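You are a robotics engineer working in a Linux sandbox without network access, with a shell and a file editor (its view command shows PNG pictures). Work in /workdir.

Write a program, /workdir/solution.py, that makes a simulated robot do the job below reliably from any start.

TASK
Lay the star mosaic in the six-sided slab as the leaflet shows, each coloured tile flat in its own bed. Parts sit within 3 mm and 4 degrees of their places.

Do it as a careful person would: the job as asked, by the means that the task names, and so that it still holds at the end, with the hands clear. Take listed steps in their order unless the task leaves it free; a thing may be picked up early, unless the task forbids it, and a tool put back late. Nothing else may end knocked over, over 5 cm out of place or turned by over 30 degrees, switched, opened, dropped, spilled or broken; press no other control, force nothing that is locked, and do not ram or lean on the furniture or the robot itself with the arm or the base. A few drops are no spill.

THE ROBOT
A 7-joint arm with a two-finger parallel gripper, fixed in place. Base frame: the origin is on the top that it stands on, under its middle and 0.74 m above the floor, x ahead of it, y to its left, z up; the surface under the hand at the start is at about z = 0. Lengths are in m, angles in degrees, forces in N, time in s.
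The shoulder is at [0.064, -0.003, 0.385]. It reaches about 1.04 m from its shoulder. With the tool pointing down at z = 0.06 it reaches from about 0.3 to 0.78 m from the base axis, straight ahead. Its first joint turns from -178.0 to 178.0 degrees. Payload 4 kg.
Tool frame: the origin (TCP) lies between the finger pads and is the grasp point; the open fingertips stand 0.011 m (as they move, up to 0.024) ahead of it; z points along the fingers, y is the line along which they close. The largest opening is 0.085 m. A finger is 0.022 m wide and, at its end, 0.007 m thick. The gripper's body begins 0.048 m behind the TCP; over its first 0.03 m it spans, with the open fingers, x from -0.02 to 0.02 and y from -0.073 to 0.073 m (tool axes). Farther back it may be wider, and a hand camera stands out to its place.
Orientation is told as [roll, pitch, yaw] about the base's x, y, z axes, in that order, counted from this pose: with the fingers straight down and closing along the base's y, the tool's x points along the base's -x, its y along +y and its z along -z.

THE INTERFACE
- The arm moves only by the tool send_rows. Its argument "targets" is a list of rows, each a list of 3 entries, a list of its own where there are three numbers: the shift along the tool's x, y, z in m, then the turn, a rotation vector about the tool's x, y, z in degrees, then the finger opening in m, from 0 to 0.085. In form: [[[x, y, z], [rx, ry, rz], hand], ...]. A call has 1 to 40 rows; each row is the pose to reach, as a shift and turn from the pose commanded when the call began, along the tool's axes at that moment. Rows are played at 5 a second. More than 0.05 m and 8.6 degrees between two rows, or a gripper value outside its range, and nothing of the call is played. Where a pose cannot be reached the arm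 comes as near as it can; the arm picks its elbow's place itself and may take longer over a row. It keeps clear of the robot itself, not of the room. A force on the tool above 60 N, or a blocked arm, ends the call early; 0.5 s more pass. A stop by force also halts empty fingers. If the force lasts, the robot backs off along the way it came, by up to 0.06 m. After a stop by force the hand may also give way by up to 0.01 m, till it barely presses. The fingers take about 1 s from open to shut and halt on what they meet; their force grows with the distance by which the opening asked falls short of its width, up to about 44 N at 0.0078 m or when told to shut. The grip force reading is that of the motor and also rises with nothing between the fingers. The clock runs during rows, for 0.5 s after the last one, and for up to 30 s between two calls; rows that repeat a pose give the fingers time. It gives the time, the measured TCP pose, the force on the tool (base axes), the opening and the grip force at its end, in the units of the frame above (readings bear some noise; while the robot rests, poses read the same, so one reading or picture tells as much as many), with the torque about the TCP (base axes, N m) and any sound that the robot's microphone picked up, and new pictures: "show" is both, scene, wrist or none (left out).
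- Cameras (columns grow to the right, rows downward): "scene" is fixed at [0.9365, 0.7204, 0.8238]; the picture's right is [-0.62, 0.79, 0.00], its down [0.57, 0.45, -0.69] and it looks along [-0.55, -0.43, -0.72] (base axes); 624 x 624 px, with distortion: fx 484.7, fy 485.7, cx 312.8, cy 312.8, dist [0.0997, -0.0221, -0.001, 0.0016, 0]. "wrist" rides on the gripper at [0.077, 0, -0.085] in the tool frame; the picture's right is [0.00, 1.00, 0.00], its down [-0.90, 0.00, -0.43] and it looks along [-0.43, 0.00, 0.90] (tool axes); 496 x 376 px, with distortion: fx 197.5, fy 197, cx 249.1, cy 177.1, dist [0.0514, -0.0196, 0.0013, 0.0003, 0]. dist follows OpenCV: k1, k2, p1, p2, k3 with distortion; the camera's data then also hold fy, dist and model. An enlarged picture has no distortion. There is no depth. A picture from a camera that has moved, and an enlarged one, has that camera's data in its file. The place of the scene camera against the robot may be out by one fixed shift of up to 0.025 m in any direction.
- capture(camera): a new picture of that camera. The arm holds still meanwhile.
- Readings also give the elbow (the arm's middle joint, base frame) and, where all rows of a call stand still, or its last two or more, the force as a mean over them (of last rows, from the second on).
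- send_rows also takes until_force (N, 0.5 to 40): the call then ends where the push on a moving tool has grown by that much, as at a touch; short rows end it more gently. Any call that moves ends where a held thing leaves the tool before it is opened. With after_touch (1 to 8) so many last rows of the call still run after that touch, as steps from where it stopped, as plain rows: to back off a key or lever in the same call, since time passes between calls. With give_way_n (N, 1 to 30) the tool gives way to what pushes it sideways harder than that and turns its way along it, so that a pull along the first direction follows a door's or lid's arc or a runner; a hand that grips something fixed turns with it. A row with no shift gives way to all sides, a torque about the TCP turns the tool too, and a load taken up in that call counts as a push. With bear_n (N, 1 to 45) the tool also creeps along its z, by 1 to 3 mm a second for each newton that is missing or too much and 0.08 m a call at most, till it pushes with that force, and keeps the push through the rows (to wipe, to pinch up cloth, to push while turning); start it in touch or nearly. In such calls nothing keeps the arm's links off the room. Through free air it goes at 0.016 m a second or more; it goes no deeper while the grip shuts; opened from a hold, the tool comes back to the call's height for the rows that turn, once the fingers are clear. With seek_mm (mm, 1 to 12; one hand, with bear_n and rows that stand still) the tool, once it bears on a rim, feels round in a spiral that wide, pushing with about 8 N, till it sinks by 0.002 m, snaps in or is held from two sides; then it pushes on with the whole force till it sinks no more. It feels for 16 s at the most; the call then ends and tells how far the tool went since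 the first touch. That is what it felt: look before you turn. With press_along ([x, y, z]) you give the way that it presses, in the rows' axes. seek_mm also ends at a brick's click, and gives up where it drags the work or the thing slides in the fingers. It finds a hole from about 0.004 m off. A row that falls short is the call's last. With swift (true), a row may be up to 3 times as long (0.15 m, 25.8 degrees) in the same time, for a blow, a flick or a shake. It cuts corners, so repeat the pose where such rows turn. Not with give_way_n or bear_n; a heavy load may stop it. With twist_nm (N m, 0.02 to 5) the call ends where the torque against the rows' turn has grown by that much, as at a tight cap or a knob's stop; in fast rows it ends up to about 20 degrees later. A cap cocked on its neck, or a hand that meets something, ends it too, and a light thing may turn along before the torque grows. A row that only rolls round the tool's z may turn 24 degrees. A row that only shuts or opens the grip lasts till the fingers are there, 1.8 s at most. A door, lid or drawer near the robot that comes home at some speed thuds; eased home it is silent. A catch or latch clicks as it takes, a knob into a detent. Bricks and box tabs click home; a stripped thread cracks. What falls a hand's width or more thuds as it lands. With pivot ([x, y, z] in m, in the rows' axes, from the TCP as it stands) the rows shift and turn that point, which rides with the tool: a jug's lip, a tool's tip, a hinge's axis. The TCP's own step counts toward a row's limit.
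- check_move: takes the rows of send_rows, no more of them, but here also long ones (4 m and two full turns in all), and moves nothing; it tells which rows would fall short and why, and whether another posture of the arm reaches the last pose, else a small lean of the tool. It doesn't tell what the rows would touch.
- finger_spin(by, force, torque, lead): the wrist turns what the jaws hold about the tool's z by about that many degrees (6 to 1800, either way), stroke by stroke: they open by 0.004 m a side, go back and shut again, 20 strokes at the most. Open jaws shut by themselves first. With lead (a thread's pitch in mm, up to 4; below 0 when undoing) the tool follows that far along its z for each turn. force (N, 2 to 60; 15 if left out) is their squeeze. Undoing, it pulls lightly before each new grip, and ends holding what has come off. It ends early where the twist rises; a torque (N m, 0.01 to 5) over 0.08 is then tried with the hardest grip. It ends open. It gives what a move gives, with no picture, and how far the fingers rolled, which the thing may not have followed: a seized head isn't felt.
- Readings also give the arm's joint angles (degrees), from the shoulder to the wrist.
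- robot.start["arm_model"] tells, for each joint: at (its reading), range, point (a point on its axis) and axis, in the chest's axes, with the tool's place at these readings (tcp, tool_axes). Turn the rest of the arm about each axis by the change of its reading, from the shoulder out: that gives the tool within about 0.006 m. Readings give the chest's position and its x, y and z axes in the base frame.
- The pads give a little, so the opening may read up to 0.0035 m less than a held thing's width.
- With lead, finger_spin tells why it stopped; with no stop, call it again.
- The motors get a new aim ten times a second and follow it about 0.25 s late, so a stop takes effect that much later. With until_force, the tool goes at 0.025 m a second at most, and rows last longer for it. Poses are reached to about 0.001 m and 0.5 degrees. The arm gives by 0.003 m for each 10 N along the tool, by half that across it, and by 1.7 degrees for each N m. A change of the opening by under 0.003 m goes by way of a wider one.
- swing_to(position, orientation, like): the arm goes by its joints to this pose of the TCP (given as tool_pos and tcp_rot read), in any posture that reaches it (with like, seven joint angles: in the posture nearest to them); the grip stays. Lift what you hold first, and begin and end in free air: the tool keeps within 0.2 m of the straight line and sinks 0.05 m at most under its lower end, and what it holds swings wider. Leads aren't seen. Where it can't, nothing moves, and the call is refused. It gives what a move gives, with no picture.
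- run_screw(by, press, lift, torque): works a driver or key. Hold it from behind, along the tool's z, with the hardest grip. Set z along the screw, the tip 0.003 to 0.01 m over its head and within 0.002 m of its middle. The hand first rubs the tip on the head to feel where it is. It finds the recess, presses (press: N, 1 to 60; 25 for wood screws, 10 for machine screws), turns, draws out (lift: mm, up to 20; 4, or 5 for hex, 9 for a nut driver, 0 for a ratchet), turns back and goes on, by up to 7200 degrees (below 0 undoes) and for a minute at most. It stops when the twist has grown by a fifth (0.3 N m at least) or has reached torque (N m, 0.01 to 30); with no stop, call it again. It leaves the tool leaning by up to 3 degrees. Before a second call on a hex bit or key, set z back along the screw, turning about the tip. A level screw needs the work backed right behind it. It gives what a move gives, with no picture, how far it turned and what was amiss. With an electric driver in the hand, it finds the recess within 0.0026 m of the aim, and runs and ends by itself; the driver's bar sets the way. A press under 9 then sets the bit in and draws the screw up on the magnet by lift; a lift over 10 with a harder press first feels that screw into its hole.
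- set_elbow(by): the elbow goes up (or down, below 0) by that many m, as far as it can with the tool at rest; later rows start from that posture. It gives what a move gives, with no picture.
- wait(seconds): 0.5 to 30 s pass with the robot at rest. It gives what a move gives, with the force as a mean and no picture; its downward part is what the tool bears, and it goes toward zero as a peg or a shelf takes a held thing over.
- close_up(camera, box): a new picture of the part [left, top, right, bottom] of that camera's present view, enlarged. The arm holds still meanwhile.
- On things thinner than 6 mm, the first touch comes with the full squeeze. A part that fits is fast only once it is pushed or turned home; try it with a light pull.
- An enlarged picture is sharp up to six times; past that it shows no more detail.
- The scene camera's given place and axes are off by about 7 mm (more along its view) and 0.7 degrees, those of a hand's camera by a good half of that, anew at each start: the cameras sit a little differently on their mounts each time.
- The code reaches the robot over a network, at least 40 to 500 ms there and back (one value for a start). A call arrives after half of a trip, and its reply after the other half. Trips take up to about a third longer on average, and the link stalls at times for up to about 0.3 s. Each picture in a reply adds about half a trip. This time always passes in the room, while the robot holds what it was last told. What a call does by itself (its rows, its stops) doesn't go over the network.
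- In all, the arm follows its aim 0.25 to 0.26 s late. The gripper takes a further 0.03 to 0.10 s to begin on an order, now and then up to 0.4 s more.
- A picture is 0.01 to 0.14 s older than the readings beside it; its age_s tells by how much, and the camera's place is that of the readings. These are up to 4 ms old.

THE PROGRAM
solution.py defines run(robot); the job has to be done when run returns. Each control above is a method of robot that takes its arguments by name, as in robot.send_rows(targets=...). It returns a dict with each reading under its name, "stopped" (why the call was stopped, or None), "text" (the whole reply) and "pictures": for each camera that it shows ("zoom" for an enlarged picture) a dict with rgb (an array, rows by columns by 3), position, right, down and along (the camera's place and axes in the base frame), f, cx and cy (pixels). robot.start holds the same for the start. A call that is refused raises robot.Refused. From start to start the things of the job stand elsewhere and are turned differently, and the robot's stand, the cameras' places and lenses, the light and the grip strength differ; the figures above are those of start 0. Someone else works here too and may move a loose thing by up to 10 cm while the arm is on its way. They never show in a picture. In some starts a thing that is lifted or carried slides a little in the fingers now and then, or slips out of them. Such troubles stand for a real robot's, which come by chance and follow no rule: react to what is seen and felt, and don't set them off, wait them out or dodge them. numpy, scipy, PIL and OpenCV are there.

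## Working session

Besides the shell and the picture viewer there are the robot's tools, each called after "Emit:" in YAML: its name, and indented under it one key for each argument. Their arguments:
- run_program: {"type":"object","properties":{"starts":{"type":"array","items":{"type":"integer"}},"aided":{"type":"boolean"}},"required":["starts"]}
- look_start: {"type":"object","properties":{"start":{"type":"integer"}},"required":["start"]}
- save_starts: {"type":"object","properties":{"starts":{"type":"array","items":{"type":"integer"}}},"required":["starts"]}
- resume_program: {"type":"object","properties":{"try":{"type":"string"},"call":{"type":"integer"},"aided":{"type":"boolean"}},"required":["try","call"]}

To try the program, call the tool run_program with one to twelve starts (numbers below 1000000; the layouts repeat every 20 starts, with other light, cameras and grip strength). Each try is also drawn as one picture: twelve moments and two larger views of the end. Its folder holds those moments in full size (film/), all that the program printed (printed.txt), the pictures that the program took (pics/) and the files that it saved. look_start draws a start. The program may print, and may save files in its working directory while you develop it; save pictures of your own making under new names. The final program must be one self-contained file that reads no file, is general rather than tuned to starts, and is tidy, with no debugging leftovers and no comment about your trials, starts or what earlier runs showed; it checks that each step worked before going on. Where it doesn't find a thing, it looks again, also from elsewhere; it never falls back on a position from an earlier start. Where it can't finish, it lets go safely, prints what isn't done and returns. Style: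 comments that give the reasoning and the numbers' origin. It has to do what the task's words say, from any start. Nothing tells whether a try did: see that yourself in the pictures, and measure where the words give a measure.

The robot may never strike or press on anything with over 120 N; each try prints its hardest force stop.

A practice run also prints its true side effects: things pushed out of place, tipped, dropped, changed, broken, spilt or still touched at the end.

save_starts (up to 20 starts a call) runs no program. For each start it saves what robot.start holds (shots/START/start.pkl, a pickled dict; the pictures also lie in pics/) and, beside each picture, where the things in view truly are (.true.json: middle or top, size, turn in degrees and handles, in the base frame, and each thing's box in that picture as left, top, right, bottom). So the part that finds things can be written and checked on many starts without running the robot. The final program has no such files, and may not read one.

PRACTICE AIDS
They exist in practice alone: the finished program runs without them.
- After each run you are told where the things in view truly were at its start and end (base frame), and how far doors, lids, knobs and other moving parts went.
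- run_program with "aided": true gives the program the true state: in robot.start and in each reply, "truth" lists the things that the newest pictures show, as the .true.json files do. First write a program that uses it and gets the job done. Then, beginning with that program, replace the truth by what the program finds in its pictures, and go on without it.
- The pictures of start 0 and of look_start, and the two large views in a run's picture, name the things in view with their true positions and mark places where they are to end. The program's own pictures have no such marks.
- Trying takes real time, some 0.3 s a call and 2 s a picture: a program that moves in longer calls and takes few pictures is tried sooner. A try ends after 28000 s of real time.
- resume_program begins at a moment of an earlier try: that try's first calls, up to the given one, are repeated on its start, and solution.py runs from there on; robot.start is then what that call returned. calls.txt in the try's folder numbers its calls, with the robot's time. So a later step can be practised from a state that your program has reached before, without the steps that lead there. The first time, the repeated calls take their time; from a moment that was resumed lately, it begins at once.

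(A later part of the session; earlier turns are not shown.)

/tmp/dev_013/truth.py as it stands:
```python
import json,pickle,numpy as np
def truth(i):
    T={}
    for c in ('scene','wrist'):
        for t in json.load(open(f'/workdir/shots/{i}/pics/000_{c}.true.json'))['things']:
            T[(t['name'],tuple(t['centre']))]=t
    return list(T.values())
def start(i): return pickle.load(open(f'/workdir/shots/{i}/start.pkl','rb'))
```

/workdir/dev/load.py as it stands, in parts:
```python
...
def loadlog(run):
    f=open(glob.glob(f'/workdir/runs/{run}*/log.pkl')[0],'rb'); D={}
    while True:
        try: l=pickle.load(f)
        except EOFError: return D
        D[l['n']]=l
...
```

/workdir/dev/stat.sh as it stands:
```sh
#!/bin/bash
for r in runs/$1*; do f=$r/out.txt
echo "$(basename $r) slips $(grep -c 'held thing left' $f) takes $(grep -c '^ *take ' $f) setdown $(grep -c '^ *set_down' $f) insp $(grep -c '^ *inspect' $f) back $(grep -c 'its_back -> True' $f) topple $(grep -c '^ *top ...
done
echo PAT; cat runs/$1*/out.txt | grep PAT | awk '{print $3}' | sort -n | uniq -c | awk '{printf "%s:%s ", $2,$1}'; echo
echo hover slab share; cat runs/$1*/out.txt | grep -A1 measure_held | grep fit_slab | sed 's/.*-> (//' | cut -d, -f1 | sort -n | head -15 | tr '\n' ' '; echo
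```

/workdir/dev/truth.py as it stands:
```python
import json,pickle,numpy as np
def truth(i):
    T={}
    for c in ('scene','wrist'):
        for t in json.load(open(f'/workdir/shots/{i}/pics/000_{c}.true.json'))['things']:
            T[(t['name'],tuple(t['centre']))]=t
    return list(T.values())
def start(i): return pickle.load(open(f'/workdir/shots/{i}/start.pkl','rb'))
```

Emit:
run_program:
  starts: [134,135,136,137,138,139,124,126]
  aided: true

```text
start 134: the program ran to its end; ended at 568 s after 521 calls; force stops 0; side effects: none; picture: runs/015_start134/film.png
truly, at the start (base frame, m): six-sided slab middle [0.307, 0.199, 0.009], turned 178.0 degrees; yellow tile middle [0.258, -0.25, 0.013], turned 39.0 degrees; red tile middle [0.319, 0.445, 0.015], turned -92.0 degrees; yellow tile middle [0.399, 0.701, 0.007], turned 150.0 degrees; red tile middle [0.321, -0.148, 0.015], turned 22.0 degrees; yellow tile middle [0.338, 0.001, 0.015], turned 171.0 degrees; red tile middle [0.528, 0.302, 0.007], turned 132.0 degrees; blue tile middle [0.502, -0.285, 0.007], turned 112.0 degrees; teal tile middle [0.539, 0.533, 0.007], turned -134.0 degrees; white tile middle [0.432, -0.041, 0.015], turned -84.0 degrees; blue tile middle [0.288, 0.549, 0.015], turned -172.0 degrees; teal tile middle [0.198, -0.058, 0.007], turned 132.0 degrees; white tile middle [0.38, 0.529, 0.015], turned -22.0 degrees; mosaic leaflet middle [0.105, 0.568, 0.133], turned 87.0 degrees; second tile board middle [0.355, 0.495, 0.004], turned 90.0 degrees
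truly, at the end (base frame, m): six-sided slab middle [0.307, 0.199, 0.009], turned 178.0 degrees; yellow tile middle [0.269, 0.179, 0.021], turned -151.0 degrees; red tile middle [0.27, 0.222, 0.021], turned 147.0 degrees; yellow tile middle [0.343, 0.176, 0.021], turned 148.0 degrees; red tile middle [0.305, 0.155, 0.021], turned 88.0 degrees; yellow tile middle [0.308, 0.243, 0.021], turned 89.0 degrees; red tile middle [0.344, 0.22, 0.021], turned -152.0 degrees; blue tile middle [0.346, 0.263, 0.021], turned -32.0 degrees; teal tile middle [0.341, 0.133, 0.021], turned -152.0 degrees; white tile middle [0.231, 0.203, 0.021], turned -92.0 degrees; blue tile middle [0.268, 0.136, 0.021], turned -32.0 degrees; teal tile middle [0.272, 0.266, 0.021], turned -153.0 degrees; white tile middle [0.382, 0.197, 0.021], turned -91.0 degrees; second tile board middle [0.355, 0.495, 0.004], turned 90.0 degrees
All twelve tiles lie in their beds.
sim time 568 real 680 cpu 38 pictures 99

start 135: the program ran to its end; ended at 526 s after 506 calls; force stops 0; side effects: none; picture: runs/015_start135/film.png
truly, at the start (base frame, m): six-sided slab middle [0.387, 0.073, 0.009], turned 178.0 degrees; yellow tile middle [0.568, -0.293, 0.007], turned -157.0 degrees; red tile middle [0.292, 0.283, 0.015], turned -99.0 degrees; yellow tile middle [0.529, 0.555, 0.007], turned 114.0 degrees; red tile middle [0.286, -0.165, 0.015], turned -109.0 degrees; yellow tile middle [0.207, 0.017, 0.007], turned -126.0 degrees; red tile middle [0.326, 0.431, 0.015], turned -174.0 degrees; blue tile middle [0.218, -0.283, 0.007], turned -78.0 degrees; teal tile middle [0.511, 0.461, 0.007], turned -153.0 degrees; white tile middle [0.393, -0.155, 0.015], turned -64.0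 degrees; blue tile middle [0.297, 0.522, 0.015], turned -151.0 degrees; teal tile middle [0.495, -0.111, 0.007], turned -138.0 degrees; white tile middle [0.493, 0.305, 0.007], turned -98.0 degrees; second tile board middle [0.341, 0.382, 0.004], turned 88.0 degrees; mosaic leaflet middle [0.128, 0.417, 0.133], turned 89.0 degrees
truly, at the end (base frame, m): six-sided slab middle [0.387, 0.073, 0.009], turned 178.0 degrees; yellow tile middle [0.388, 0.115, 0.021], turned -92.0 degrees; red tile middle [0.35, 0.096, 0.021], turned 148.0 degrees; yellow tile middle [0.423, 0.049, 0.021], turned 148.0 degrees; red tile middle [0.425, 0.093, 0.021], turned -151.0 degrees; yellow tile middle [0.348, 0.052, 0.021], turned -151.0 degrees; red tile middle [0.384, 0.029, 0.021], turned -92.0 degrees; blue tile middle [0.427, 0.137, 0.021], turned -32.0 degrees; teal tile middle [0.352, 0.139, 0.021], turned -151.0 degrees; white tile middle [0.312, 0.074, 0.021], turned -92.0 degrees; blue tile middle [0.347, 0.01, 0.021], turned 149.0 degrees; teal tile middle [0.422, 0.007, 0.021], turned -152.0 degrees; white tile middle [0.462, 0.07, 0.021], turned -92.0 degrees; first tile board middle [0.355, -0.195, 0.004], turned 90.0 degrees
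All twelve tiles lie in their beds.
sim time 526 real 613 cpu 39 pictures 93

start 136: the program ran to its end; ended at 532 s after 462 calls; force stops 0; side effects: none; picture: runs/015_start136/film.png
truly, at the start (base frame, m): six-sided slab middle [0.329, 0.306, 0.009], turned 90.0 degrees; yellow tile middle [0.3, -0.213, 0.007], turned -15.0 degrees; red tile middle [0.548, 0.41, 0.007], turned 145.0 degrees; yellow tile middle [0.384, 0.519, 0.015], turned -120.0 degrees; red tile middle [0.294, -0.104, 0.015], turned -131.0 degrees; yellow tile middle [0.284, 0.134, 0.015], turned -28.0 degrees; red tile middle [0.296, 0.676, 0.015], turned -115.0 degrees; blue tile middle [0.567, 0.144, 0.007], turned -86.0 degrees; teal tile middle [0.504, 0.308, 0.007], turned 113.0 degrees; white tile middle [0.428, -0.044, 0.015], turned 45.0 degrees; blue tile middle [0.547, 0.517, 0.007], turned -108.0 degrees; teal tile middle [0.226, 0.007, 0.007], turned -11.0 degrees; white tile middle [0.525, 0.657, 0.007], turned 51.0 degrees; mosaic leaflet middle [0.123, 0.672, 0.133], turned 87.0 degrees; second tile board middle [0.353, 0.596, 0.004], turned 90.0 degrees
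truly, at the end (base frame, m): six-sided slab middle [0.329, 0.306, 0.009], turned 90.0 degrees; yellow tile middle [0.308, 0.344, 0.021], turned -61.0 degrees; red tile middle [0.351, 0.343, 0.021], turned 59.0 degrees; yellow tile middle [0.373, 0.306, 0.021], turned 180.0 degrees; red tile middle [0.286, 0.307, 0.021], turned 0.0 degrees; yellow tile middle [0.307, 0.269, 0.021], turned 60.0 degrees; red tile middle [0.351, 0.267, 0.021], turned -60.0 degrees; blue tile middle [0.327, 0.231, 0.021], turned -1.0 degrees; teal tile middle [0.393, 0.267, 0.021], turned 59.0 degrees; white tile middle [0.264, 0.268, 0.021], turned 119.0 degrees; blue tile middle [0.33, 0.381, 0.021], turned -180.0 degrees; teal tile middle [0.265, 0.343, 0.021], turned 59.0 degrees; white tile middle [0.394, 0.343, 0.021], turned -61.0 degrees; first tile board middle [0.355, 0.005, 0.004], turned 90.0 degrees
All twelve tiles lie in their beds.
sim time 532 real 594 cpu 33 pictures 85

start 137: the program ran to its end; ended at 651 s after 562 calls; force stops 0; side effects: none; picture: runs/015_start137/film.png
truly, at the start (base frame, m): six-sided slab middle [0.346, -0.071, 0.009], turned -131.0 degrees; yellow tile middle [0.37, -0.468, 0.007], turned 12.0 degrees; red tile middle [0.529, 0.052, 0.015], turned 85.0 degrees; yellow tile middle [0.625, 0.133, 0.015], turned 132.0 degrees; red tile middle [0.151, -0.286, 0.015], turned -138.0 degrees; yellow tile middle [0.376, -0.35, 0.007], turned 49.0 degrees; red tile middle [0.781, 0.127, 0.012], turned -161.0 degrees; blue tile middle [0.074, -0.181, 0.007], turned -28.0 degrees; teal tile middle [0.719, -0.005, 0.007], turned 32.0 degrees; white tile middle [0.072, -0.416, 0.014], turned -82.0 degrees; blue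 tile middle [0.753, 0.256, 0.007], turned 174.0 degrees; teal tile middle [0.444, -0.266, 0.007], turned 91.0 degrees; white tile middle [0.597, -0.197, 0.007], turned 73.0 degrees; mosaic leaflet middle [0.49, 0.322, 0.133], turned 45.0 degrees; second tile board middle [0.603, 0.104, 0.004], turned 39.0 degrees
truly, at the end (base frame, m): six-sided slab middle [0.346, -0.071, 0.009], turned -131.0 degrees; yellow tile middle [0.354, -0.027, 0.021], turned 78.0 degrees; red tile middle [0.338, -0.112, 0.021], turned 79.0 degrees; yellow tile middle [0.305, -0.085, 0.021], turned 19.0 degrees; red tile middle [0.386, -0.057, 0.021], turned -161.0 degrees; yellow tile middle [0.379, -0.099, 0.021], turned 140.0 degrees; red tile middle [0.313, -0.042, 0.021], turned -40.0 degrees; blue tile middle [0.395, -0.014, 0.021], turned -41.0 degrees; teal tile middle [0.371, -0.141, 0.021], turned -162.0 degrees; white tile middle [0.421, -0.085, 0.021], turned -101.0 degrees; blue tile middle [0.297, -0.127, 0.021], turned -41.0 degrees; teal tile middle [0.32, 0.0, 0.021], turned 20.0 degrees; white tile middle [0.272, -0.057, 0.021], turned 79.0 degrees; second tile board middle [0.603, 0.104, 0.004], turned 39.0 degrees
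All twelve tiles lie in their beds.
sim time 651 real 758 cpu 44 pictures 107

start 138: the program ran to its end; ended at 666 s after 576 calls; force stops 0; side effects: none; picture: runs/015_start138/film.png
truly, at the start (base frame, m): six-sided slab middle [0.502, 0.187, 0.009], turned -8.0 degrees; yellow tile middle [0.495, -0.131, 0.007], turned 173.0 degrees; red tile middle [0.511, 0.564, 0.007], turned 72.0 degrees; yellow tile middle [0.345, 0.359, 0.015], turned -161.0 degrees; red tile middle [0.274, -0.205, 0.015], turned 41.0 degrees; yellow tile middle [0.2, 0.017, 0.007], turned -169.0 degrees; red tile middle [0.393, 0.546, 0.015], turned -88.0 degrees; blue tile middle [0.229, -0.099, 0.007], turned -70.0 degrees; teal tile middle [0.524, 0.377, 0.007], turned -127.0 degrees; white tile middle [0.538, -0.011, 0.007], turned -132.0 degrees; blue tile middle [0.397, 0.692, 0.007], turned 8.0 degrees; teal tile middle [0.329, -0.031, 0.015], turned -112.0 degrees; white tile middle [0.309, 0.589, 0.015], turned 145.0 degrees; second tile board middle [0.355, 0.495, 0.004], turned 90.0 degrees; mosaic leaflet middle [0.104, 0.507, 0.133], turned 83.0 degrees
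truly, at the end (base frame, m): six-sided slab middle [0.502, 0.187, 0.009], turned -8.0 degrees; yellow tile middle [0.542, 0.203, 0.021], turned -158.0 degrees; red tile middle [0.508, 0.23, 0.021], turned 81.0 degrees; yellow tile middle [0.495, 0.144, 0.021], turned 82.0 degrees; red tile middle [0.46, 0.171, 0.021], turned 23.0 degrees; yellow tile middle [0.467, 0.214, 0.021], turned 142.0 degrees; red tile middle [0.536, 0.16, 0.021], turned -38.0 degrees; blue tile middle [0.473, 0.257, 0.021], turned 21.0 degrees; teal tile middle [0.576, 0.176, 0.021], turned -99.0 degrees; white tile middle [0.549, 0.246, 0.021], turned -39.0 degrees; blue tile middle [0.529, 0.117, 0.021], turned 22.0 degrees; teal tile middle [0.427, 0.199, 0.021], turned -99.0 degrees; white tile middle [0.455, 0.128, 0.021], turned -38.0 degrees; first tile board middle [0.355, -0.095, 0.004], turned 90.0 degrees
All twelve tiles lie in their beds.
sim time 666 real 706 cpu 43 pictures 112

start 139: the program ran to its end; ended at 579 s after 508 calls; force stops 0; side effects: none; picture: runs/015_start139/film.png
truly, at the start (base frame, m): six-sided slab middle [0.308, -0.095, 0.009], turned 45.0 degrees; yellow tile middle [0.104, -0.368, 0.015], turned 146.0 degrees; red tile middle [0.642, 0.227, 0.011], turned 50.0 degrees; yellow tile middle [0.521, -0.245, 0.007], turned -17.0 degrees; red tile middle [0.18, -0.302, 0.015], turned -168.0 degrees; yellow tile middle [0.303, -0.355, 0.007], turned -119.0 degrees; red tile middle [0.789, 0.05, 0.007], turned -145.0 degrees; blue tile middle [-0.05, -0.371, 0.015], turned -38.0 degrees; teal tile middle [0.396, -0.245, 0.007], turned 144.0 degrees; white tile middle [0.176, -0.536, 0.007], turned 107.0 degrees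; blue tile middle [0.537, 0.183, 0.015], turned 34.0 degrees; teal tile middle [0.035, -0.438, 0.015], turned -130.0 degrees; white tile middle [0.7, 0.014, 0.007], turned -59.0 degrees; mosaic leaflet middle [0.412, 0.298, 0.133], turned 46.0 degrees; second tile board middle [0.523, 0.098, 0.004], turned 46.0 degrees
truly, at the end (base frame, m): six-sided slab middle [0.308, -0.095, 0.009], turned 45.0 degrees; yellow tile middle [0.319, -0.054, 0.021], turned 74.0 degrees; red tile middle [0.349, -0.085, 0.021], turned 15.0 degrees; yellow tile middle [0.338, -0.126, 0.021], turned -46.0 degrees; red tile middle [0.276, -0.065, 0.021], turned -46.0 degrees; yellow tile middle [0.265, -0.106, 0.021], turned 15.0 degrees; red tile middle [0.296, -0.137, 0.021], turned -106.0 degrees; blue tile middle [0.36, -0.042, 0.021], turned -45.0 degrees; teal tile middle [0.327, -0.167, 0.021], turned -165.0 degrees; white tile middle [0.236, -0.077, 0.021], turned -105.0 degrees; blue tile middle [0.255, -0.148, 0.021], turned 135.0 degrees; teal tile middle [0.289, -0.023, 0.021], turned -165.0 degrees; white tile middle [0.38, -0.114, 0.021], turned -105.0 degrees; second tile board middle [0.523, 0.098, 0.004], turned 46.0 degrees
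All twelve tiles lie in their beds.
sim time 578 real 653 cpu 41 pictures 97

start 124: the program ran to its end; ended at 579 s after 548 calls; force stops 0; side effects: none; picture: runs/015_start124/film.png
truly, at the start (base frame, m): six-sided slab middle [0.315, 0.205, 0.009], turned 90.0 degrees; yellow tile middle [0.429, -0.001, 0.015], turned 17.0 degrees; red tile middle [0.628, 0.31, 0.007], turned -9.0 degrees; yellow tile middle [0.379, 0.37, 0.015], turned -172.0 degrees; red tile middle [0.241, -0.109, 0.011], turned 7.0 degrees; yellow tile middle [0.61, 0.011, 0.007], turned 74.0 degrees; red tile middle [0.537, 0.469, 0.007], turned -22.0 degrees; blue tile middle [0.247, -0.294, 0.007], turned 102.0 degrees; teal tile middle [0.395, 0.454, 0.015], turned 170.0 degrees; white tile middle [0.345, -0.155, 0.015], turned -180.0 degrees; blue tile middle [0.317, 0.649, 0.012], turned 154.0 degrees; teal tile middle [0.145, 0.091, 0.007], turned 160.0 degrees; white tile middle [0.518, 0.148, 0.007], turned 71.0 degrees; first tile board middle [0.355, -0.095, 0.004], turned 90.0 degrees
truly, at the end (base frame, m): six-sided slab middle [0.315, 0.205, 0.009], turned 90.0 degrees; yellow tile middle [0.293, 0.244, 0.021], turned -60.0 degrees; red tile middle [0.272, 0.205, 0.021], turned 0.0 degrees; yellow tile middle [0.293, 0.167, 0.021], turned -119.0 degrees; red tile middle [0.336, 0.169, 0.021], turned 120.0 degrees; yellow tile middle [0.359, 0.206, 0.021], turned -180.0 degrees; red tile middle [0.337, 0.242, 0.021], turned -119.0 degrees; blue tile middle [0.315, 0.13, 0.021], turned -179.0 degrees; teal tile middle [0.249, 0.242, 0.021], turned -120.0 degrees; white tile middle [0.251, 0.166, 0.021], turned -59.0 degrees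; blue tile middle [0.315, 0.28, 0.021], turned -180.0 degrees; teal tile middle [0.379, 0.169, 0.021], turned -120.0 degrees; white tile middle [0.38, 0.242, 0.021], turned 121.0 degrees; second tile board middle [0.355, 0.495, 0.004], turned 90.0 degrees
All twelve tiles lie in their beds.
sim time 579 real 707 cpu 50 pictures 110

start 126: the program ran to its end; ended at 820 s after 854 calls; force stops 0; side effects: none; picture: runs/015_start126/film.png
truly, at the start (base frame, m): six-sided slab middle [0.335, 0.25, 0.009], turned 90.0 degrees; yellow tile middle [0.399, -0.224, 0.015], turned -118.0 degrees; red tile middle [0.325, 0.452, 0.015], turned -85.0 degrees; yellow tile middle [0.379, 0.651, 0.015], turned 107.0 degrees; red tile middle [0.451, 0.03, 0.015], turned -162.0 degrees; yellow tile middle [0.153, -0.059, 0.007], turned -100.0 degrees; red tile middle [0.489, 0.42, 0.007], turned -67.0 degrees; blue tile middle [0.273, -0.233, 0.013], turned 38.0 degrees; teal tile middle [0.401, 0.445, 0.015], turned -81.0 degrees; white tile middle [0.395, -0.091, 0.015], turned 18.0 degrees; blue tile middle [0.449, 0.76, 0.007], turned -71.0 degrees; teal tile middle [0.263, 0.027, 0.007], turned 63.0 degrees; white tile middle [0.589, 0.507, 0.007], turned -19.0 degrees; mosaic leaflet middle [0.109, 0.63, 0.133], turned 86.0 degrees; second tile board middle [0.355, 0.545, 0.004], turned 90.0 degrees
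truly, at the end (base frame, m): six-sided slab middle [0.28, 0.267, 0.009], turned 90.0 degrees; yellow tile middle [0.259, 0.305, 0.021], turned -61.0 degrees; red tile middle [0.301, 0.305, 0.021], turned -120.0 degrees; yellow tile middle [0.323, 0.268, 0.021], turned 179.0 degrees; red tile middle [0.236, 0.268, 0.021], turned -179.0 degrees; yellow tile middle [0.257, 0.23, 0.021], turned -120.0 degrees; red tile middle [0.302, 0.229, 0.021], turned -61.0 degrees; blue tile middle [0.282, 0.342, 0.021], turned -180.0 degrees; teal tile middle [0.344, 0.23, 0.021], turned -120.0 degrees; white tile middle [0.214, 0.23, 0.021], turned 120.0 degrees; blue tile middle [0.28, 0.192, 0.021], turned -1.0 degrees; teal tile middle [0.215, 0.306, 0.021], turned 60.0 degrees; white tile middle [0.346, 0.304, 0.021], turned 119.0 degrees; second tile board middle [0.355, 0.545, 0.004], turned 90.0 degrees
All twelve tiles lie in their beds.
sim time 820 real 937 cpu 68 pictures 152
```

```bash
cd /workdir && dev/stat.sh 015; cat > /tmp/a.py <<'E'
exec(open('/workdir/dev/load.py').read())
D=loadlog('015_start126'); last=None
for n,l in D.items():
    ts=[t for t in l['truth'] or [] if 'slab' in t['name']]
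    if ts and ts[0]['centre']!=last: print(n,ts[0]['centre'],ts[0]['yaw']); last=ts[0]['centre']
E
python /tmp/a.py; grep -n "find_slab_again\|square_up" runs/015_start126/out.txt
```

```text
015_start124 slips 2 takes 17 setdown 3 insp 8 back 0 topple 0 sq 0 refind 1 wrist 0 gofalse 2 heldfalse 0 | [-0.34  0.17  0.  ] [err [ 0.1 -0.1 -9. ] y0.3 tilt0 si
015_start126 slips 1 takes 24 setdown 6 insp 13 back 5 topple 0 sq 0 refind 1 wrist 0 gofalse 39 heldfalse 0 | [0.08 0.29 0.34] [err [-0.3  0.2 -9. ] y-0.5 tilt0 six-
015_start134 slips 1 takes 16 setdown 1 insp 4 back 0 topple 0 sq 0 refind 1 wrist 0 gofalse 0 heldfalse 0 | [0.33 0.5  0.14] [err [-0.3  0.5 -9. ] y0.1 tilt0 six-s
015_start135 slips 1 takes 15 setdown 1 insp 3 back 0 topple 0 sq 0 refind 1 wrist 0 gofalse 1 heldfalse 0 | [-0.87 -0.12  0.23] [err [-0.2 -0.5 -9. ] y0.3 tilt0 si
015_start136 slips 0 takes 12 setdown 0 insp 0 back 0 topple 0 sq 0 refind 1 wrist 0 gofalse 0 heldfalse 0 | [-0.56 -0.38  0.07] [err [-0.3  0.2 -9. ] y-0.5 tilt0 s
015_start137 slips 2 takes 17 setdown 3 insp 5 back 2 topple 1 sq 0 refind 1 wrist 0 gofalse 2 heldfalse 0 | [-0.24  0.24 -0.18] [err [ 0.1  0.3 -9. ] y0.3 tilt0 si
015_start138 slips 1 takes 18 setdown 3 insp 8 back 2 topple 0 sq 0 refind 1 wrist 0 gofalse 1 heldfalse 0 | [0.12 0.18 0.23] [err [-0.4  0.1 -9. ] y-0.4 tilt0 six-
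015_start139 slips 1 takes 14 setdown 1 insp 3 back 0 topple 0 sq 0 refind 1 wrist 0 gofalse 1 heldfalse 0 | [-0.25  0.59  0.03] [err [-0.2 -0.6 -9. ] y0.0 tilt0 si
PAT
-0.6:5 -0.5:18 -0.4:40 -0.3:74 -0.2:44 -0.1:10 -0.0:1 
hover slab share
0.600 0.725 0.750 0.775 0.800 0.800 0.800 0.825 0.850 0.850 0.850 0.854 0.875 0.875 0.875 
1 [0.335, 0.25, 0.009] 90.0
7 [0.28, 0.267, 0.009] 90.0
865:find_slab_again @729
```

```bash
cd /workdir && sed -n 1,45p runs/015_start126/out.txt | cut -c1-170; cat runs/015_start126/printed.txt; sed -n 1,30p runs/015_start126/calls.txt
```

```text
survey @0
  go -> True [-50.0, 0.36, 0.33, -150.0, 0.0, 0.0] j[-7, 16, 54, 109, -14, 62, 47] sunk0.01
  find_leaflet -> (0.516,<198.0 638.0 0.0 y88.0 t0.0>) 
  find_slab -> (1.265,<338.0 272.0 0.0 y30.0 t0.0>) 
  find_leaflet -> (0.756,<198.0 638.0 0.0 y88.0 t0.0>) 
  find_slab -> (1.262,<338.0 272.0 0.0 y30.0 t0.0>) 
  calibrate [0.338 0.272 0.   ] @8
    go -> True [44.37, 0.39, 0.19, -180.0, 0.0, 0.0] j[61, 30, 23, 115, -18, 38, 18] sunk0.01
    find_slab -> (1.613,<334.0 253.0 0.0 y30.0 t0.0>) 
    fit_slab -> (0.989,<332.9 251.5 -2.3 y30.1 t0.5>) #4 [err [ -2.1   1.5 -11.3] y0.1 tilt0 six-si]
    go -> True [30.31, 0.37, 0.19, -180.0, 0.0, 0.0] j[49, 28, 25, 119, -20, 37, 21] sunk0.01
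    find_slab -> (1.559,<334.9 250.5 0.0 y30.0 t0.0>) 
    fit_slab -> (0.981,<333.3 251.3 -2.0 y30.1 t0.3>) #5 [err [ -1.7   1.3 -11. ] y0.1 tilt0 six-si]
    go -> True [54.94, 0.37, 0.19, -180.0, 0.0, 0.0] j[69, 28, 19, 119, -16, 36, 16] sunk0.00
    find_slab -> (1.471,<332.3 253.3 0.0 y30.0 t0.0>) 
    fit_slab -> (0.994,<332.8 250.9 -2.7 y30.1 t0.5>) #6 [err [ -2.2   0.9 -11.7] y0.1 tilt0 six-si]
    go -> True [42.6, 0.37, 0.08, -270.0, 0.0, 0.0] j[65, 46, 33, 122, -56, 28, -36] sunk0.02
    find_slab -> (0.935,<283.8 264.9 0.0 y30.0 t0.0>) 
    fit_slab -> (1.000,<280.5 268.6 -2.7 y29.7 t0.4>) #7 [err [  0.5   1.6 -11.7] y-0.3 tilt0 six-si]
    calibrate [ 0.28   0.269 -0.   ] @28
      go -> True [50.63, 0.35, 0.19, -180.0, 0.0, 0.0] j[66, 26, 21, 123, -16, 33, 17] sunk0.00
      find_slab -> (1.588,<276.5 267.6 0.0 y30.0 t0.0>) 
      fit_slab -> (0.983,<277.3 268.1 -2.4 y29.7 t0.4>) #9 [err [ -2.7   1.1 -11.4] y-0.3 tilt0 six-si]
      go -> True [37.7, 0.35, 0.19, -180.0, 0.0, 0.0] j[55, 26, 24, 124, -18, 34, 20] sunk-0.00
      find_slab -> (1.573,<279.3 267.1 0.0 y30.0 t0.0>) 
      fit_slab -> (0.994,<277.6 268.1 -2.0 y29.7 t0.3>) #10 [err [ -2.4   1.1 -11. ] y-0.3 tilt0 six-si]
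      go -> True [64.22, 0.35, 0.19, -180.0, 0.0, 0.0] j[78, 25, 17, 123, -13, 34, 14] sunk0.00
      find_slab -> (1.486,<276.6 270.1 0.0 y30.0 t0.0>) 
      fit_slab -> (0.994,<277.2 267.7 -2.9 y29.7 t0.4>) #11 [err [ -2.8   0.7 -11.9] y-0.3 tilt0 six-si]
      go -> True [50.95, 0.34, 0.08, -270.0, 0.0, 0.0] j[70, 44, 27, 126, -56, 22, -35] sunk0.01
      find_slab -> (1.256,<282.2 266.7 0.0 y30.0 t0.0>) 
      fit_slab -> (1.000,<280.1 268.8 -2.4 y29.7 t0.4>) #12 [err [  0.1   1.8 -11.4] y-0.3 tilt0 six-si]
      go -> True [50.7, 0.35, 0.08, -180.0, 0.0, 0.0] j[57, 41, 8, 126, -24, 14, 23] sunk0.00
      find_slab -> (1.301,<279.1 267.8 0.0 y30.0 t0.0>) 
      fit_slab -> (1.000,<278.3 267.6 -2.5 y29.7 t0.3>) #13 [err [ -1.7   0.6 -11.5] y-0.3 tilt0 six-si]
      go -> True [50.8, 0.35, 0.08, -90.0, 0.0, 0.0] j[46, 42, -7, 126, 20, 13, 71] sunk-0.00
      find_slab -> (1.236,<277.3 266.6 0.0 y30.0 t0.0>) 
      fit_slab -> (0.957,<279.2 265.6 -2.4 y29.7 t0.3>) #14 [err [ -0.8  -1.4 -11.4] y-0.3 tilt0 six-si]
      calibrate -> (0.991,<0.5 0.8 -2.6 y0.3 t0.3>,<279.7 267.2 0.0 y29.5 t0.0>) [0.08 0.29 0.34] [err [-0.3  0.2 -9. ] y-0.5 tilt0 six-si]
    = -> True 
  = -> True 
  note_tiles -> (t1.49(211,48),y1.49(346,-201),y1.48(106,-33),r1.48(394,45)) #14 n=16
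  note_tiles -> (t1.49(211,48),y1.49(346,-201),y1.48(106,-33),r1.48(394,45)) #14 n=16
= -> True 
fill yellow 30 @50
All twelve tiles lie in their beds.
sim time 820 real 937 cpu 68 pictures 152
1 0.3 s check_move
2 5.1 s send_rows
3 8.2 s send_rows
4 8.3 s capture
5 8.6 s capture
6 14.2 s check_move
7 18.5 s send_rows
8 18.6 s capture
9 18.8 s close_up
10 19.4 s check_move
11 21.1 s send_rows
12 21.2 s close_up
13 21.7 s check_move
14 23.5 s send_rows
15 23.7 s close_up
16 24.2 s check_move
17 28.1 s send_rows
18 28.2 s close_up
19 28.7 s check_move
20 32.5 s send_rows
21 32.6 s capture
22 32.9 s close_up
23 33.3 s check_move
24 34.7 s send_rows
25 34.9 s close_up
26 35.4 s check_move
27 37.2 s send_rows
28 37.3 s close_up
29 37.8 s check_move
30 41.7 s send_rows
```

```bash
cd /workdir && cat > dev/ep.sh <<'E'
#!/bin/bash
# episodes (fills) of a run that match a pattern
grep -v "CHECK\|feel -> True\|grip 0\|ELBOW\|colour_of\|= -> \(True\|None\)\|go -> " runs/$1/out.txt | cut -c1-135 | awk -v pat="$2" '/^fill/{k++} {a[k]=a[k] $0 "\n"} $0~pat{m[k]=1} END{for(i=1;i<=k;i++) if(m[i]) printf "%s", a[i]}'
E
chmod +x dev/ep.sh; dev/ep.sh 015_start126 "its_back -> True" | grep -v "= -> (\|note_tiles\|STOPPED.*force"
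```

```text
fill yellow 150 @92
  take yellow <153.7 -60.8 9.0 y80.0 t0.0> 150 (lay,move) @98
  inspect yellow <151.7 -60.8 9.0 y80.0 t0.0> @116
    best -> (0.919,<153.0 -58.9 7.0 y80.3 t0.0>) #24 [err [-0.   0.1 -0. ] y0.3 tilt0 yellow]
    shows_its_back -> False [err [-0.   0.1  0. ] y0.3 tilt0 yellow]
  take yellow <153.0 -58.9 7.0 y80.3 t0.0> 150 (lay,move) @126
    best -> (0.971,<153.0 -59.0 7.0 y80.4 t0.0>) #25 [err [ 0.  0. -0.] y0.4 tilt0 yellow]
    close_on <153.0 -59.0 7.0 y80.4 t0.0> (<155.3 -59.4 23.5 y-9.6 t30.0>,0,move) @134
  set_down False @140
    feel -> False err [ 0.3 -0.2 24. ] F[0.6, 0.4, 0.2]
  inspect yellow <168.5 -64.8 9.0 y80.0 t0.0> @149
  take yellow <168.5 -64.8 9.0 y80.0 t0.0> 150 (move) @149
    best -> (1.000,<167.1 -62.1 7.0 y79.7 t0.0>) #28 [err [ 0.1 -0.1 -0. ] y-0.3 tilt0 yellow]
    best -> (0.978,<167.1 -62.4 7.0 y80.4 t0.0>) #29 [err [ 0.1 -0.4 -0. ] y0.4 tilt0 yellow]
    close_on <167.1 -62.4 7.0 y80.4 t0.0> (<169.4 -62.7 23.5 y-9.6 t30.0>,0,move) @162
  set_down False @168
    feel -> False err [ 1.6 -0.6 23.9] F[1.7, -0.3, 1.0]
  inspect yellow <183.3 -63.8 9.0 y80.0 t0.0> @177
    best -> (1.000,<183.5 -64.4 6.1 y79.9 t0.8>) #32 [err [-0.5 -0.4 -0.9] y-0.1 tilt0 yellow]
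    shows_its_back -> False [err [-0.5 -0.4  0. ] y-0.1 tilt0 yellow]
  take yellow <183.5 -64.4 7.0 y79.9 t0.8> 150 (lay,move) @179
    best -> (1.000,<184.0 -64.0 7.0 y79.7 t0.0>) #33 [err [-0.  0. -0.] y-0.3 tilt0 yellow]
    best -> (1.000,<183.4 -64.1 7.0 y79.9 t0.0>) #34 [err [-0.6 -0.1 -0. ] y-0.1 tilt0 yellow]
    close_on <183.4 -64.1 7.0 y79.9 t0.0> (<187.0 -59.8 29.1 y49.9 t30.0>,60,move) @187
  set_down False @192
    feel -> False err [ 2.2 -1.  12. ] F[-0.4, 0.0, -0.2]
  inspect yellow <476.3 -136.9 9.0 y90.0 t0.0> @202
    best -> (0.868,<475.3 -134.7 7.0 y88.2 t0.0>) #37 [err [ 0.3  1.3 -5. ] y-1.8 tilt15 yellow]
    shows_its_back -> False [err [ 0.3  1.3 -5. ] y-1.8 tilt15 yellow]
  take yellow <475.3 -134.7 7.0 y88.2 t0.0> 150 (lay,move) @204
    best -> (0.747,<472.9 -140.1 7.0 y91.6 t0.0>) #38 [err [-2.1 -4.1 -5. ] y1.6 tilt15 yellow]
    close_on <472.9 -140.1 7.0 y91.6 t0.0> (<472.9 -140.1 28.6 y61.6 t0.0>,60,lay) @208
  lay yellow 150 @214
      best -> (0.867,<263.2 231.5 47.6 y57.6 t15.5>) #39 [err [0.2 0.5 0.6] y-0.4 tilt15 yellow]
    measure_held -> True <5.6 -0.1 17.7 y-28.1 t15.6>
    fit_slab -> (1.000,<279.8 267.7 0.0 y89.5 t0.0>) #40 [err [-0.2  0.7 -9. ] y-0.5 tilt0 six-si]
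  = -> False 
  set_down False @218
    feel -> False err [-1.  -0.8 47.1] F[-0.6, -0.4, 0.3]
  inspect yellow <254.0 226.0 9.0 y60.0 t0.0> @226
    best -> (0.895,<257.0 228.4 34.8 y59.5 t0.0>) #43 [err [-1.  -1.6 13.8] y0.5 tilt0 yellow]
    shows_its_back -> True [err [-1.  -1.6 13.8] y0.5 tilt0 yellow]
  take yellow <257.0 228.4 34.8 y59.5 t0.0> 150 (turn,move) @228
    best -> (0.700,<231.5 214.6 22.8 y64.9 t14.7>) #44 [err [-26.5 -15.4   1.8] y5.9 tilt0 yellow]
    best -> (0.429,<239.5 220.4 25.5 y59.7 t0.0>) #45 [err [-18.5  -9.6   4.5] y0.7 tilt0 yellow]
  inspect yellow <255.0 226.4 9.0 y60.0 t0.0> @238
    best -> (0.974,<257.4 229.3 32.3 y59.6 t0.5>) #47 [err [-0.6 -0.7 11.3] y0.6 tilt0 yellow]
    shows_its_back -> True [err [-0.6 -0.7 11.3] y0.6 tilt0 yellow]
  take yellow <257.4 229.3 32.3 y59.6 t0.5> 150 (turn,move) @241
    best -> (0.926,<242.1 221.1 20.5 y64.2 t17.8>) #48 [err [-15.9  -8.9  -0.5] y5.2 tilt0 yellow]
    best -> (0.776,<256.8 233.7 35.7 y59.0 t9.3>) #49 [err [-1.2  3.7 14.7] y-0.0 tilt0 yellow]
    best -> (0.745,<234.2 218.7 25.4 y53.3 t6.7>) #50 [err [-23.8 -11.3   4.4] y-5.7 tilt0 yellow]
    best -> (0.480,<240.8 220.9 25.5 y56.7 t0.0>) #51 [err [-17.2  -9.1   4.5] y-2.3 tilt0 yellow]
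  inspect yellow <255.4 227.3 9.0 y60.0 t0.0> @258
    best -> (0.974,<256.7 229.0 34.8 y59.5 t0.0>) #53 [err [-1.3 -1.  13.8] y0.5 tilt0 yellow]
    shows_its_back -> True [err [-1.3 -1.  13.8] y0.5 tilt0 yellow]
  take yellow <256.7 229.0 34.8 y59.5 t0.0> 150 (turn,move) @261
    best -> (0.609,<261.4 225.7 34.8 y61.2 t0.0>) #54 [err [ 3.4 -4.3 13.8] y2.2 tilt0 yellow]
  inspect yellow <254.7 227.0 9.0 y60.0 t0.0> @268
    best -> (1.000,<257.0 228.8 34.8 y59.5 t0.0>) #56 [err [-1.  -1.2 13.8] y0.5 tilt0 yellow]
    shows_its_back -> True [err [-1.  -1.2 13.8] y0.5 tilt0 yellow]
  take yellow <257.0 228.8 34.8 y59.5 t0.0> 150 (turn,move) @271
    best -> (0.607,<260.8 226.0 34.8 y60.1 t0.0>) #57 [err [ 2.8 -4.  13.8] y1.1 tilt0 yellow]
  inspect yellow <255.0 226.8 9.0 y60.0 t0.0> @278
    best -> (1.000,<257.0 228.8 34.8 y59.5 t0.0>) #59 [err [-1.  -1.2 13.8] y0.5 tilt0 yellow]
    shows_its_back -> True [err [-1.  -1.2 13.8] y0.5 tilt0 yellow]
  take yellow <257.0 228.8 34.8 y59.5 t0.0> 150 (turn,move) @280
    best -> (0.788,<236.1 219.9 22.5 y55.8 t16.8>) #60 [err [-21.9 -10.1   1.5] y-3.2 tilt0 yellow]
    best -> (0.827,<253.4 227.9 23.2 y59.2 t10.8>) #61 [err [-4.6 -2.1  2.2] y0.2 tilt0 yellow]
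    best -> (0.980,<257.3 229.8 20.8 y58.8 t0.0>) #62 [err [-0.7 -0.2 -0.2] y-0.2 tilt0 yellow]
    close_on <257.3 229.8 20.8 y58.8 t0.0> (<257.3 229.8 44.4 y28.8 t0.0>,60,move) @292
  set_down False @297
    feel -> False err [ 2.4 -0.7  4.5] F[-0.4, -0.3, 0.8]
  inspect yellow <454.0 183.1 9.0 y30.0 t0.0> @306
    best -> (1.000,<454.9 184.6 7.0 y30.1 t0.0>) #65 [err [-0.1 -0.4 -0. ] y0.1 tilt0 yellow]
    shows_its_back -> False [err [-0.1 -0.4  0. ] y0.1 tilt0 yellow]
  take yellow <454.9 184.6 7.0 y30.1 t0.0> 150 (lay,move) @308
    best -> (0.993,<455.0 184.6 7.0 y30.2 t0.0>) #66 [err [ 0.  -0.4 -0. ] y0.2 tilt0 yellow]
    close_on <455.0 184.6 7.0 y30.2 t0.0> (<455.0 184.6 28.6 y0.2 t0.0>,60,lay) @312
  lay yellow 150 @318
      best -> (0.993,<256.0 229.5 44.5 y59.0 t0.0>) #67 [err [-0.   0.5  0.5] y-0.0 tilt1 yellow]
    measure_held -> True <-0.1 -0.0 21.1 y-29.6 t0.5>
    fit_slab -> (0.990,<279.4 267.1 -0.0 y89.5 t0.0>) #68 [err [-0.6  0.1 -9. ] y-0.5 tilt0 six-si]
  seated yellow 150 @327
    PAT rise -0.3 [0.0, -0.2, -0.5] [err [0.9 0.1 0.3] y29.5 tilt0 yellow]
```

```bash
cd /workdir && grep -A28 "set_down False @140" runs/015_start126/out.txt | cut -c1-190; grep -A6 "set_down False @218" runs/015_start126/out.txt | cut -c1-190; grep -A12 "set_down False @192" runs/015_start126/out.txt | cut -c1-190
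```

```text
  set_down False @140
      STOPPED stopped in row 11: the force on the tool changed by as much as was ask [0.6, 0.4, 0.2]
    feel -> False err [ 0.3 -0.2 24. ] F[0.6, 0.4, 0.2]
    grip 0.078 -> None 0.0777
  = -> None 
  go -> True [-60.09, 0.17, 0.13, -62.94, -9.1, 17.81] j[-52, 34, -2, 139, 15, 27, 92] sunk0.00
  note_tiles -> (y1.43(168,-65),b1.40(266,-233)) #27 n=2
  inspect yellow <168.5 -64.8 9.0 y80.0 t0.0> @149
      CHECK would fall short: row 1, 2 (row 1: the arm would meet the robot's body; short by 0.009 m and 0.0 degrees; no clear posture reaches the last 
      CHECK would fall short: row 1, 2 (row 1: the arm would meet the robot's body; short by 0.004 m and 0.0 degrees; no clear posture reaches the last 
      CHECK would fall short: row 5, 6 (row 5: the arm would meet the robot's body; short by 0.004 m and 0.0 degrees; no clear posture reaches the last 
      CHECK would fall short: row 9, 10 (row 9: the arm would meet the robot's body; short by 0.004 m and 0.0 degrees; no clear posture reaches the last
    go -> False [-58.24, 0.17, 0.08, -62.62, -9.2, 17.76] j[-52, 34, -2, 139, 15, 27, 92] sunk0.00
      CHECK would fall short: row 4 (row 4: the arm would meet the robot's body; short by 0.005 m and 3.0 degrees; no clear posture reaches the last pos
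      CHECK would fall short: row 5 (row 5: the arm would meet the robot's body; short by 0.005 m and 0.0 degrees; no clear posture reaches the last pos
      CHECK would fall short: row 9 (row 9: the arm would meet the robot's body; short by 0.005 m and 0.0 degrees; no clear posture reaches the last pos
      CHECK would fall short: row 13 (row 13: the arm would meet the robot's body; short by 0.004 m and 0.0 degrees; no clear posture reaches the last p
    go -> False [-58.42, 0.14, 0.09, -92.44, -13.88, 26.6] j[-52, 34, -2, 139, 15, 27, 92] sunk0.00
      CHECK would fall short: row 8 (row 8: the arm would meet the robot's body; short by 0.006 m and 5.0 degrees; no clear posture reaches the last pos
      CHECK would fall short: row 8 (row 8: the arm would meet the robot's body; short by 0.016 m and 3.0 degrees; no clear posture reaches the last pos
      CHECK would fall short: row 12 (row 12: the arm would meet the robot's body; short by 0.018 m and 0.0 degrees; no clear posture reaches the last p
      CHECK would fall short: row 17 (row 17: the arm would meet the robot's body; short by 0.015 m and 0.0 degrees; no clear posture reaches the last p
    go -> False [-51.02, 0.11, 0.11, -129.85, -10.33, 28.16] j[-52, 34, -2, 139, 15, 27, 92] sunk0.00
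      CHECK would fall short: row 10, 11, 12 (row 10: the arm would meet the robot's body; short by 0.005 m and 4.0 degrees; no clear posture reaches th
      CHECK would fall short: row 12 (row 12: the arm would meet the robot's body; short by 0.007 m and 1.0 degrees; no clear posture reaches the last p
      CHECK would fall short: row 16 (row 16: the arm would meet the robot's body; short by 0.005 m and 0.0 degrees; no clear posture reaches the last p
      CHECK would fall short: row 21 (row 21: the arm would meet the robot's body; short by 0.006 m and 0.0 degrees; no clear posture reaches the last p
    go -> False [-30.32, 0.1, 0.11, -180.54, 0.28, 30.0] j[-52, 34, -2, 139, 15, 27, 92] sunk0.00
  = -> (<168.5 -64.8 9.0 y80.0 t0.0>,(move)) 
  set_down False @218
      STOPPED stopped in row 7: the force on the tool changed by as much as was aske [-0.6, -0.4, 0.3]
    feel -> False err [-1.  -0.8 47.1] F[-0.6, -0.4, 0.3]
    grip 0.048 -> None 0.0483
  = -> None 
  go -> True [63.49, 0.27, 0.14, -254.45, 0.0, 0.0] j[86, 31, 30, 139, -48, 20, -24] sunk0.01
  note_tiles -> (y1.34(254,226),t1.23(262,32)) #42 n=2
  set_down False @192
    go -> True [-17.36, 0.43, 0.06, -102.64, -29.27, 6.57] j[16, 59, 24, 98, 7, 41, 54] sunk0.02
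      STOPPED stopped in row 8: the force on the tool changed by as much as was aske [-0.4, 0.0, -0.2]
    feel -> False err [ 2.2 -1.  12. ] F[-0.4, 0.0, -0.2]
    grip 0.046 -> None 0.047
  = -> None 
  go -> True [-30.49, 0.42, 0.14, -92.02, 0.0, 0.0] j[-29, 38, 2, 110, -2, 32, 89] sunk0.00
  note_tiles -> (w1.49(394,-89),y1.27(476,-137)) #36 n=2
  inspect yellow <476.3 -136.9 9.0 y90.0 t0.0> @202
    go -> True [-28.36, 0.44, 0.08, -82.18, 0.0, 0.0] j[-30, 46, -2, 108, 2, 25, 96] sunk0.00
    best -> (0.868,<475.3 -134.7 7.0 y88.2 t0.0>) #37 [err [ 0.3  1.3 -5. ] y-1.8 tilt15 yellow]
    shows_its_back -> False [err [ 0.3  1.3 -5. ] y-1.8 tilt15 yellow]
  = -> (<475.3 -134.7 7.0 y88.2 t0.0>,(lay,move)) 
```

```bash
cd /workdir && dev/ep.sh 015_start137 "its_back -> True" | grep -v "= -> (\|note_tiles\|STOPPED.*force\|seated\|PAT\|fit_slab";  dev/ep.sh 015_start138 "its_back -> True" | grep -v "= -> (\|note_tiles\|STOPPED.*force\|seated\|PAT\|fit_slab"
```

```text
fill teal 240 @335
  take teal <719.1 -5.7 9.0 y30.0 t0.0> 240 (lay,move) @338
    best -> (0.971,<719.5 -5.5 7.0 y32.3 t0.0>) #57 [err [ 0.5 -0.5 -0. ] y0.3 tilt0 teal t]
    close_on <719.5 -5.5 7.0 y32.3 t0.0> (<719.5 -5.5 31.6 y2.3 t0.0>,60,lay) @343
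  lay teal 240 @348
      STOPPED stopped in row 9: the held thing left the tool; the commanded pose is  [0.3, 1.0, 0.4]
  = -> False 
  inspect teal <495.4 -148.9 9.0 y30.0 t0.0> @353
    best -> (0.452,<499.0 -154.3 10.8 y43.6 t9.0>) #59 [err [-13.  -13.3  -8.2] y29.6 tilt90 teal t]
    topple <502.7 -142.7 15.9 y15.1 t89.0> @356
  take teal <502.7 -142.7 15.9 y15.1 t89.0> 240 () @367
  inspect teal <518.7 -164.7 9.0 y40.0 t0.0> @369
    best -> (0.952,<518.0 -165.1 5.4 y42.7 t8.5>) #61 [err [ 0.  -0.1 -1.6] y0.7 tilt180 teal t]
    shows_its_back -> True [err [ 0.  -0.1  0. ] y0.7 tilt180 teal t]
  take teal <518.0 -165.1 7.0 y42.7 t8.5> 240 (turn,move) @371
    best -> (0.867,<517.8 -165.5 7.0 y41.6 t0.0>) #62 [err [-0.2 -0.5 -0. ] y-0.4 tilt180 teal t]
    best -> (1.000,<517.0 -165.6 7.0 y42.0 t0.0>) #63 [err [-1.  -0.6  0. ] y-0.0 tilt180 teal t]
    close_on <517.0 -165.6 7.0 y42.0 t0.0> (<524.8 -164.0 26.7 y12.0 t45.0>,60,turn) @381
  set_down True @388
    feel -> False err [ 2.1 -0.2  1.9] F[-0.1, 0.0, 1.2]
  inspect teal <452.4 -329.8 9.0 y170.0 t0.0> @404
    best -> (0.921,<452.0 -330.8 7.0 y171.4 t0.0>) #66 [err [ 0.  -0.8 -0. ] y0.4 tilt0 teal t]
    shows_its_back -> False [err [ 0.  -0.8  0. ] y0.4 tilt0 teal t]
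  take teal <452.0 -330.8 7.0 y171.4 t0.0> 240 (lay,move) @406
    best -> (0.993,<452.3 -330.7 6.4 y171.8 t1.1>) #67 [err [ 0.3 -0.7 -0.6] y0.8 tilt0 teal t]
    close_on <452.3 -330.7 7.0 y171.8 t1.1> (<451.8 -330.7 31.6 y21.8 t1.1>,120,lay) @411
  lay teal 240 @417
      best -> (0.958,<371.9 -142.3 47.0 y-160.4 t0.0>) #68 [err [-0.1 -0.3 -0. ] y0.6 tilt1 teal t]
    measure_held -> True <0.4 -0.0 24.6 y-150.5 t0.2>
fill white 300 @464
  take white <72.1 -415.7 9.0 y100.0 t0.0> 300 (lay,move) @467
    best -> (0.958,<72.5 -416.9 15.2 y98.2 t20.4>) #78 [err [ 0.5 -0.9  1.2] y0.2 tilt20 white ]
    best -> (0.953,<72.0 -417.0 14.5 y98.1 t18.6>) #79 [err [-0.  -1.   0.5] y0.1 tilt20 white ]
    close_on <72.0 -417.0 14.5 y98.1 t18.6> (<67.0 -423.2 37.8 y-52.7 t18.6>,120,lay) @475
  lay white 300 @481
      best -> (0.964,<420.9 -86.3 50.3 y-98.1 t14.6>) #80 [err [-0.1  1.7  1.3] y1.9 tilt2 white ]
    measure_held -> True <0.5 0.6 24.2 y-152.2 t14.6>
  = -> False 
  set_down False @488
      STOPPED stopped in row 9: the held thing left the tool; the commanded pose is  [-1.4, 0.4, -0.3]
  inspect white <516.6 -161.7 9.0 y20.0 t0.0> @497
    best -> (0.974,<518.3 -163.9 7.0 y23.3 t0.0>) #85 [err [ 0.3  0.1 -0. ] y0.3 tilt180 white ]
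    shows_its_back -> True [err [0.3 0.1 0. ] y0.3 tilt180 white ]
  take white <518.3 -163.9 7.0 y23.3 t0.0> 300 (turn,move) @500
    best -> (1.000,<517.4 -165.0 7.0 y23.1 t0.0>) #86 [err [-0.6 -1.   0. ] y0.1 tilt180 white ]
    close_on <517.4 -165.0 7.0 y23.1 t0.0> (<522.2 -158.6 26.7 y53.1 t45.0>,120,turn) @507
  set_down True @513
    feel -> False err [0.1 0.4 2.1] F[0.3, -0.3, 0.6]
  inspect white <508.6 -308.7 9.0 y70.0 t0.0> @530
    best -> (0.974,<509.0 -308.3 7.0 y71.5 t0.0>) #89 [err [-0.  -0.3  0. ] y0.5 tilt0 white ]
    shows_its_back -> False [err [-0.  -0.3  0. ] y0.5 tilt0 white ]
  take white <509.0 -308.3 7.0 y71.5 t0.0> 300 (lay,move) @532
    best -> (1.000,<509.3 -308.2 7.0 y71.6 t0.0>) #90 [err [ 0.3 -0.2  0. ] y0.6 tilt0 white ]
    close_on <509.3 -308.2 7.0 y71.6 t0.0> (<509.3 -308.2 31.6 y41.6 t0.0>,60,lay) @536
  lay white 300 @543
      best -> (0.927,<418.4 -86.3 48.6 y79.5 t0.0>) #91 [err [-0.6 -0.3 -0.4] y0.5 tilt1 white ]
    measure_held -> True <0.1 0.1 24.5 y-30.3 t0.5>
find_slab_again @560
  find_slab -> (0.866,<345.1 -68.7 0.0 y51.0 t0.0>) 
fill white 300 @446
  take white <537.6 -11.9 9.0 y50.0 t0.0> 300 (lay,move) @448
    best -> (1.000,<538.3 -10.8 7.0 y48.0 t0.0>) #81 [err [0.3 0.2 0. ] y0.0 tilt0 white ]
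    close_on <538.3 -10.8 7.0 y48.0 t0.0> (<538.3 -10.8 31.6 y18.0 t0.0>,60,lay) @453
  lay white 300 @458
      STOPPED stopped in row 7: the held thing left the tool; the commanded pose is  [-0.3, 0.5, -0.7]
  = -> False 
  inspect white <580.5 29.0 9.0 y20.0 t0.0> @465
    best -> (1.000,<579.4 29.3 7.0 y21.7 t0.0>) #84 [err [-0.6  0.3 -0. ] y-0.3 tilt180 white ]
    shows_its_back -> True [err [-0.6  0.3  0. ] y-0.3 tilt180 white ]
  take white <579.4 29.3 7.0 y21.7 t0.0> 300 (turn,move) @468
    best -> (0.970,<580.2 30.7 7.0 y21.4 t0.0>) #85 [err [0.2 1.7 0. ] y-0.6 tilt180 white ]
    best -> (0.918,<578.5 27.3 7.0 y21.3 t0.0>) #86 [err [-1.5 -1.7  0. ] y-0.7 tilt180 white ]
    best -> (1.000,<580.1 29.8 9.2 y22.0 t0.8>) #87 [err [0.1 0.8 2.2] y-0.0 tilt180 white ]
    close_on <580.1 29.8 9.2 y22.0 t0.8> (<579.8 29.8 28.8 y52.0 t0.8>,120,move) @489
  set_down False @496
    feel -> False err [0.  1.  6.9] F[-0.2, 0.1, 0.1]
  inspect white <570.3 -247.2 9.0 y0.0 t0.0> @505
    best -> (0.947,<570.5 -248.1 7.0 y0.4 t0.0>) #90 [err [-0.5 -0.1 -0. ] y0.4 tilt180 white ]
    shows_its_back -> True [err [-0.5 -0.1  0. ] y0.4 tilt180 white ]
  take white <570.5 -248.1 7.0 y0.4 t0.0> 300 (turn,move) @507
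    best -> (0.952,<571.7 -246.8 7.0 y0.1 t0.0>) #91 [err [0.7 1.2 0. ] y0.1 tilt180 white ]
    close_on <571.7 -246.8 7.0 y0.1 t0.0> (<564.7 -250.9 26.7 y-149.9 t45.0>,120,turn) @517
  set_down True @523
    feel -> False err [-0.9  0.3  1.8] F[-0.1, -0.7, 0.6]
  inspect white <556.3 -179.5 9.0 y90.0 t0.0> @541
    best -> (0.974,<556.3 -180.8 7.0 y85.4 t0.0>) #94 [err [0.3 0.2 0. ] y0.4 tilt0 white ]
    shows_its_back -> False [err [0.3 0.2 0. ] y0.4 tilt0 white ]
  take white <556.3 -180.8 7.0 y85.4 t0.0> 300 (lay,move) @543
    best -> (0.956,<556.4 -180.8 7.0 y85.3 t0.0>) #95 [err [0.4 0.2 0. ] y0.3 tilt0 white ]
    close_on <556.4 -180.8 7.0 y85.3 t0.0> (<556.4 -180.8 31.6 y55.3 t0.0>,60,lay) @547
  lay white 300 @554
      best -> (0.933,<548.2 248.0 47.5 y141.2 t0.1>) #96 [err [0.2 1.  1.5] y-0.8 tilt0 white ]
    measure_held -> True <0.8 0.2 23.4 y-29.6 t0.2>
find_slab_again @572
  find_slab -> (0.863,<500.6 186.1 0.0 y51.0 t0.0>) 
```

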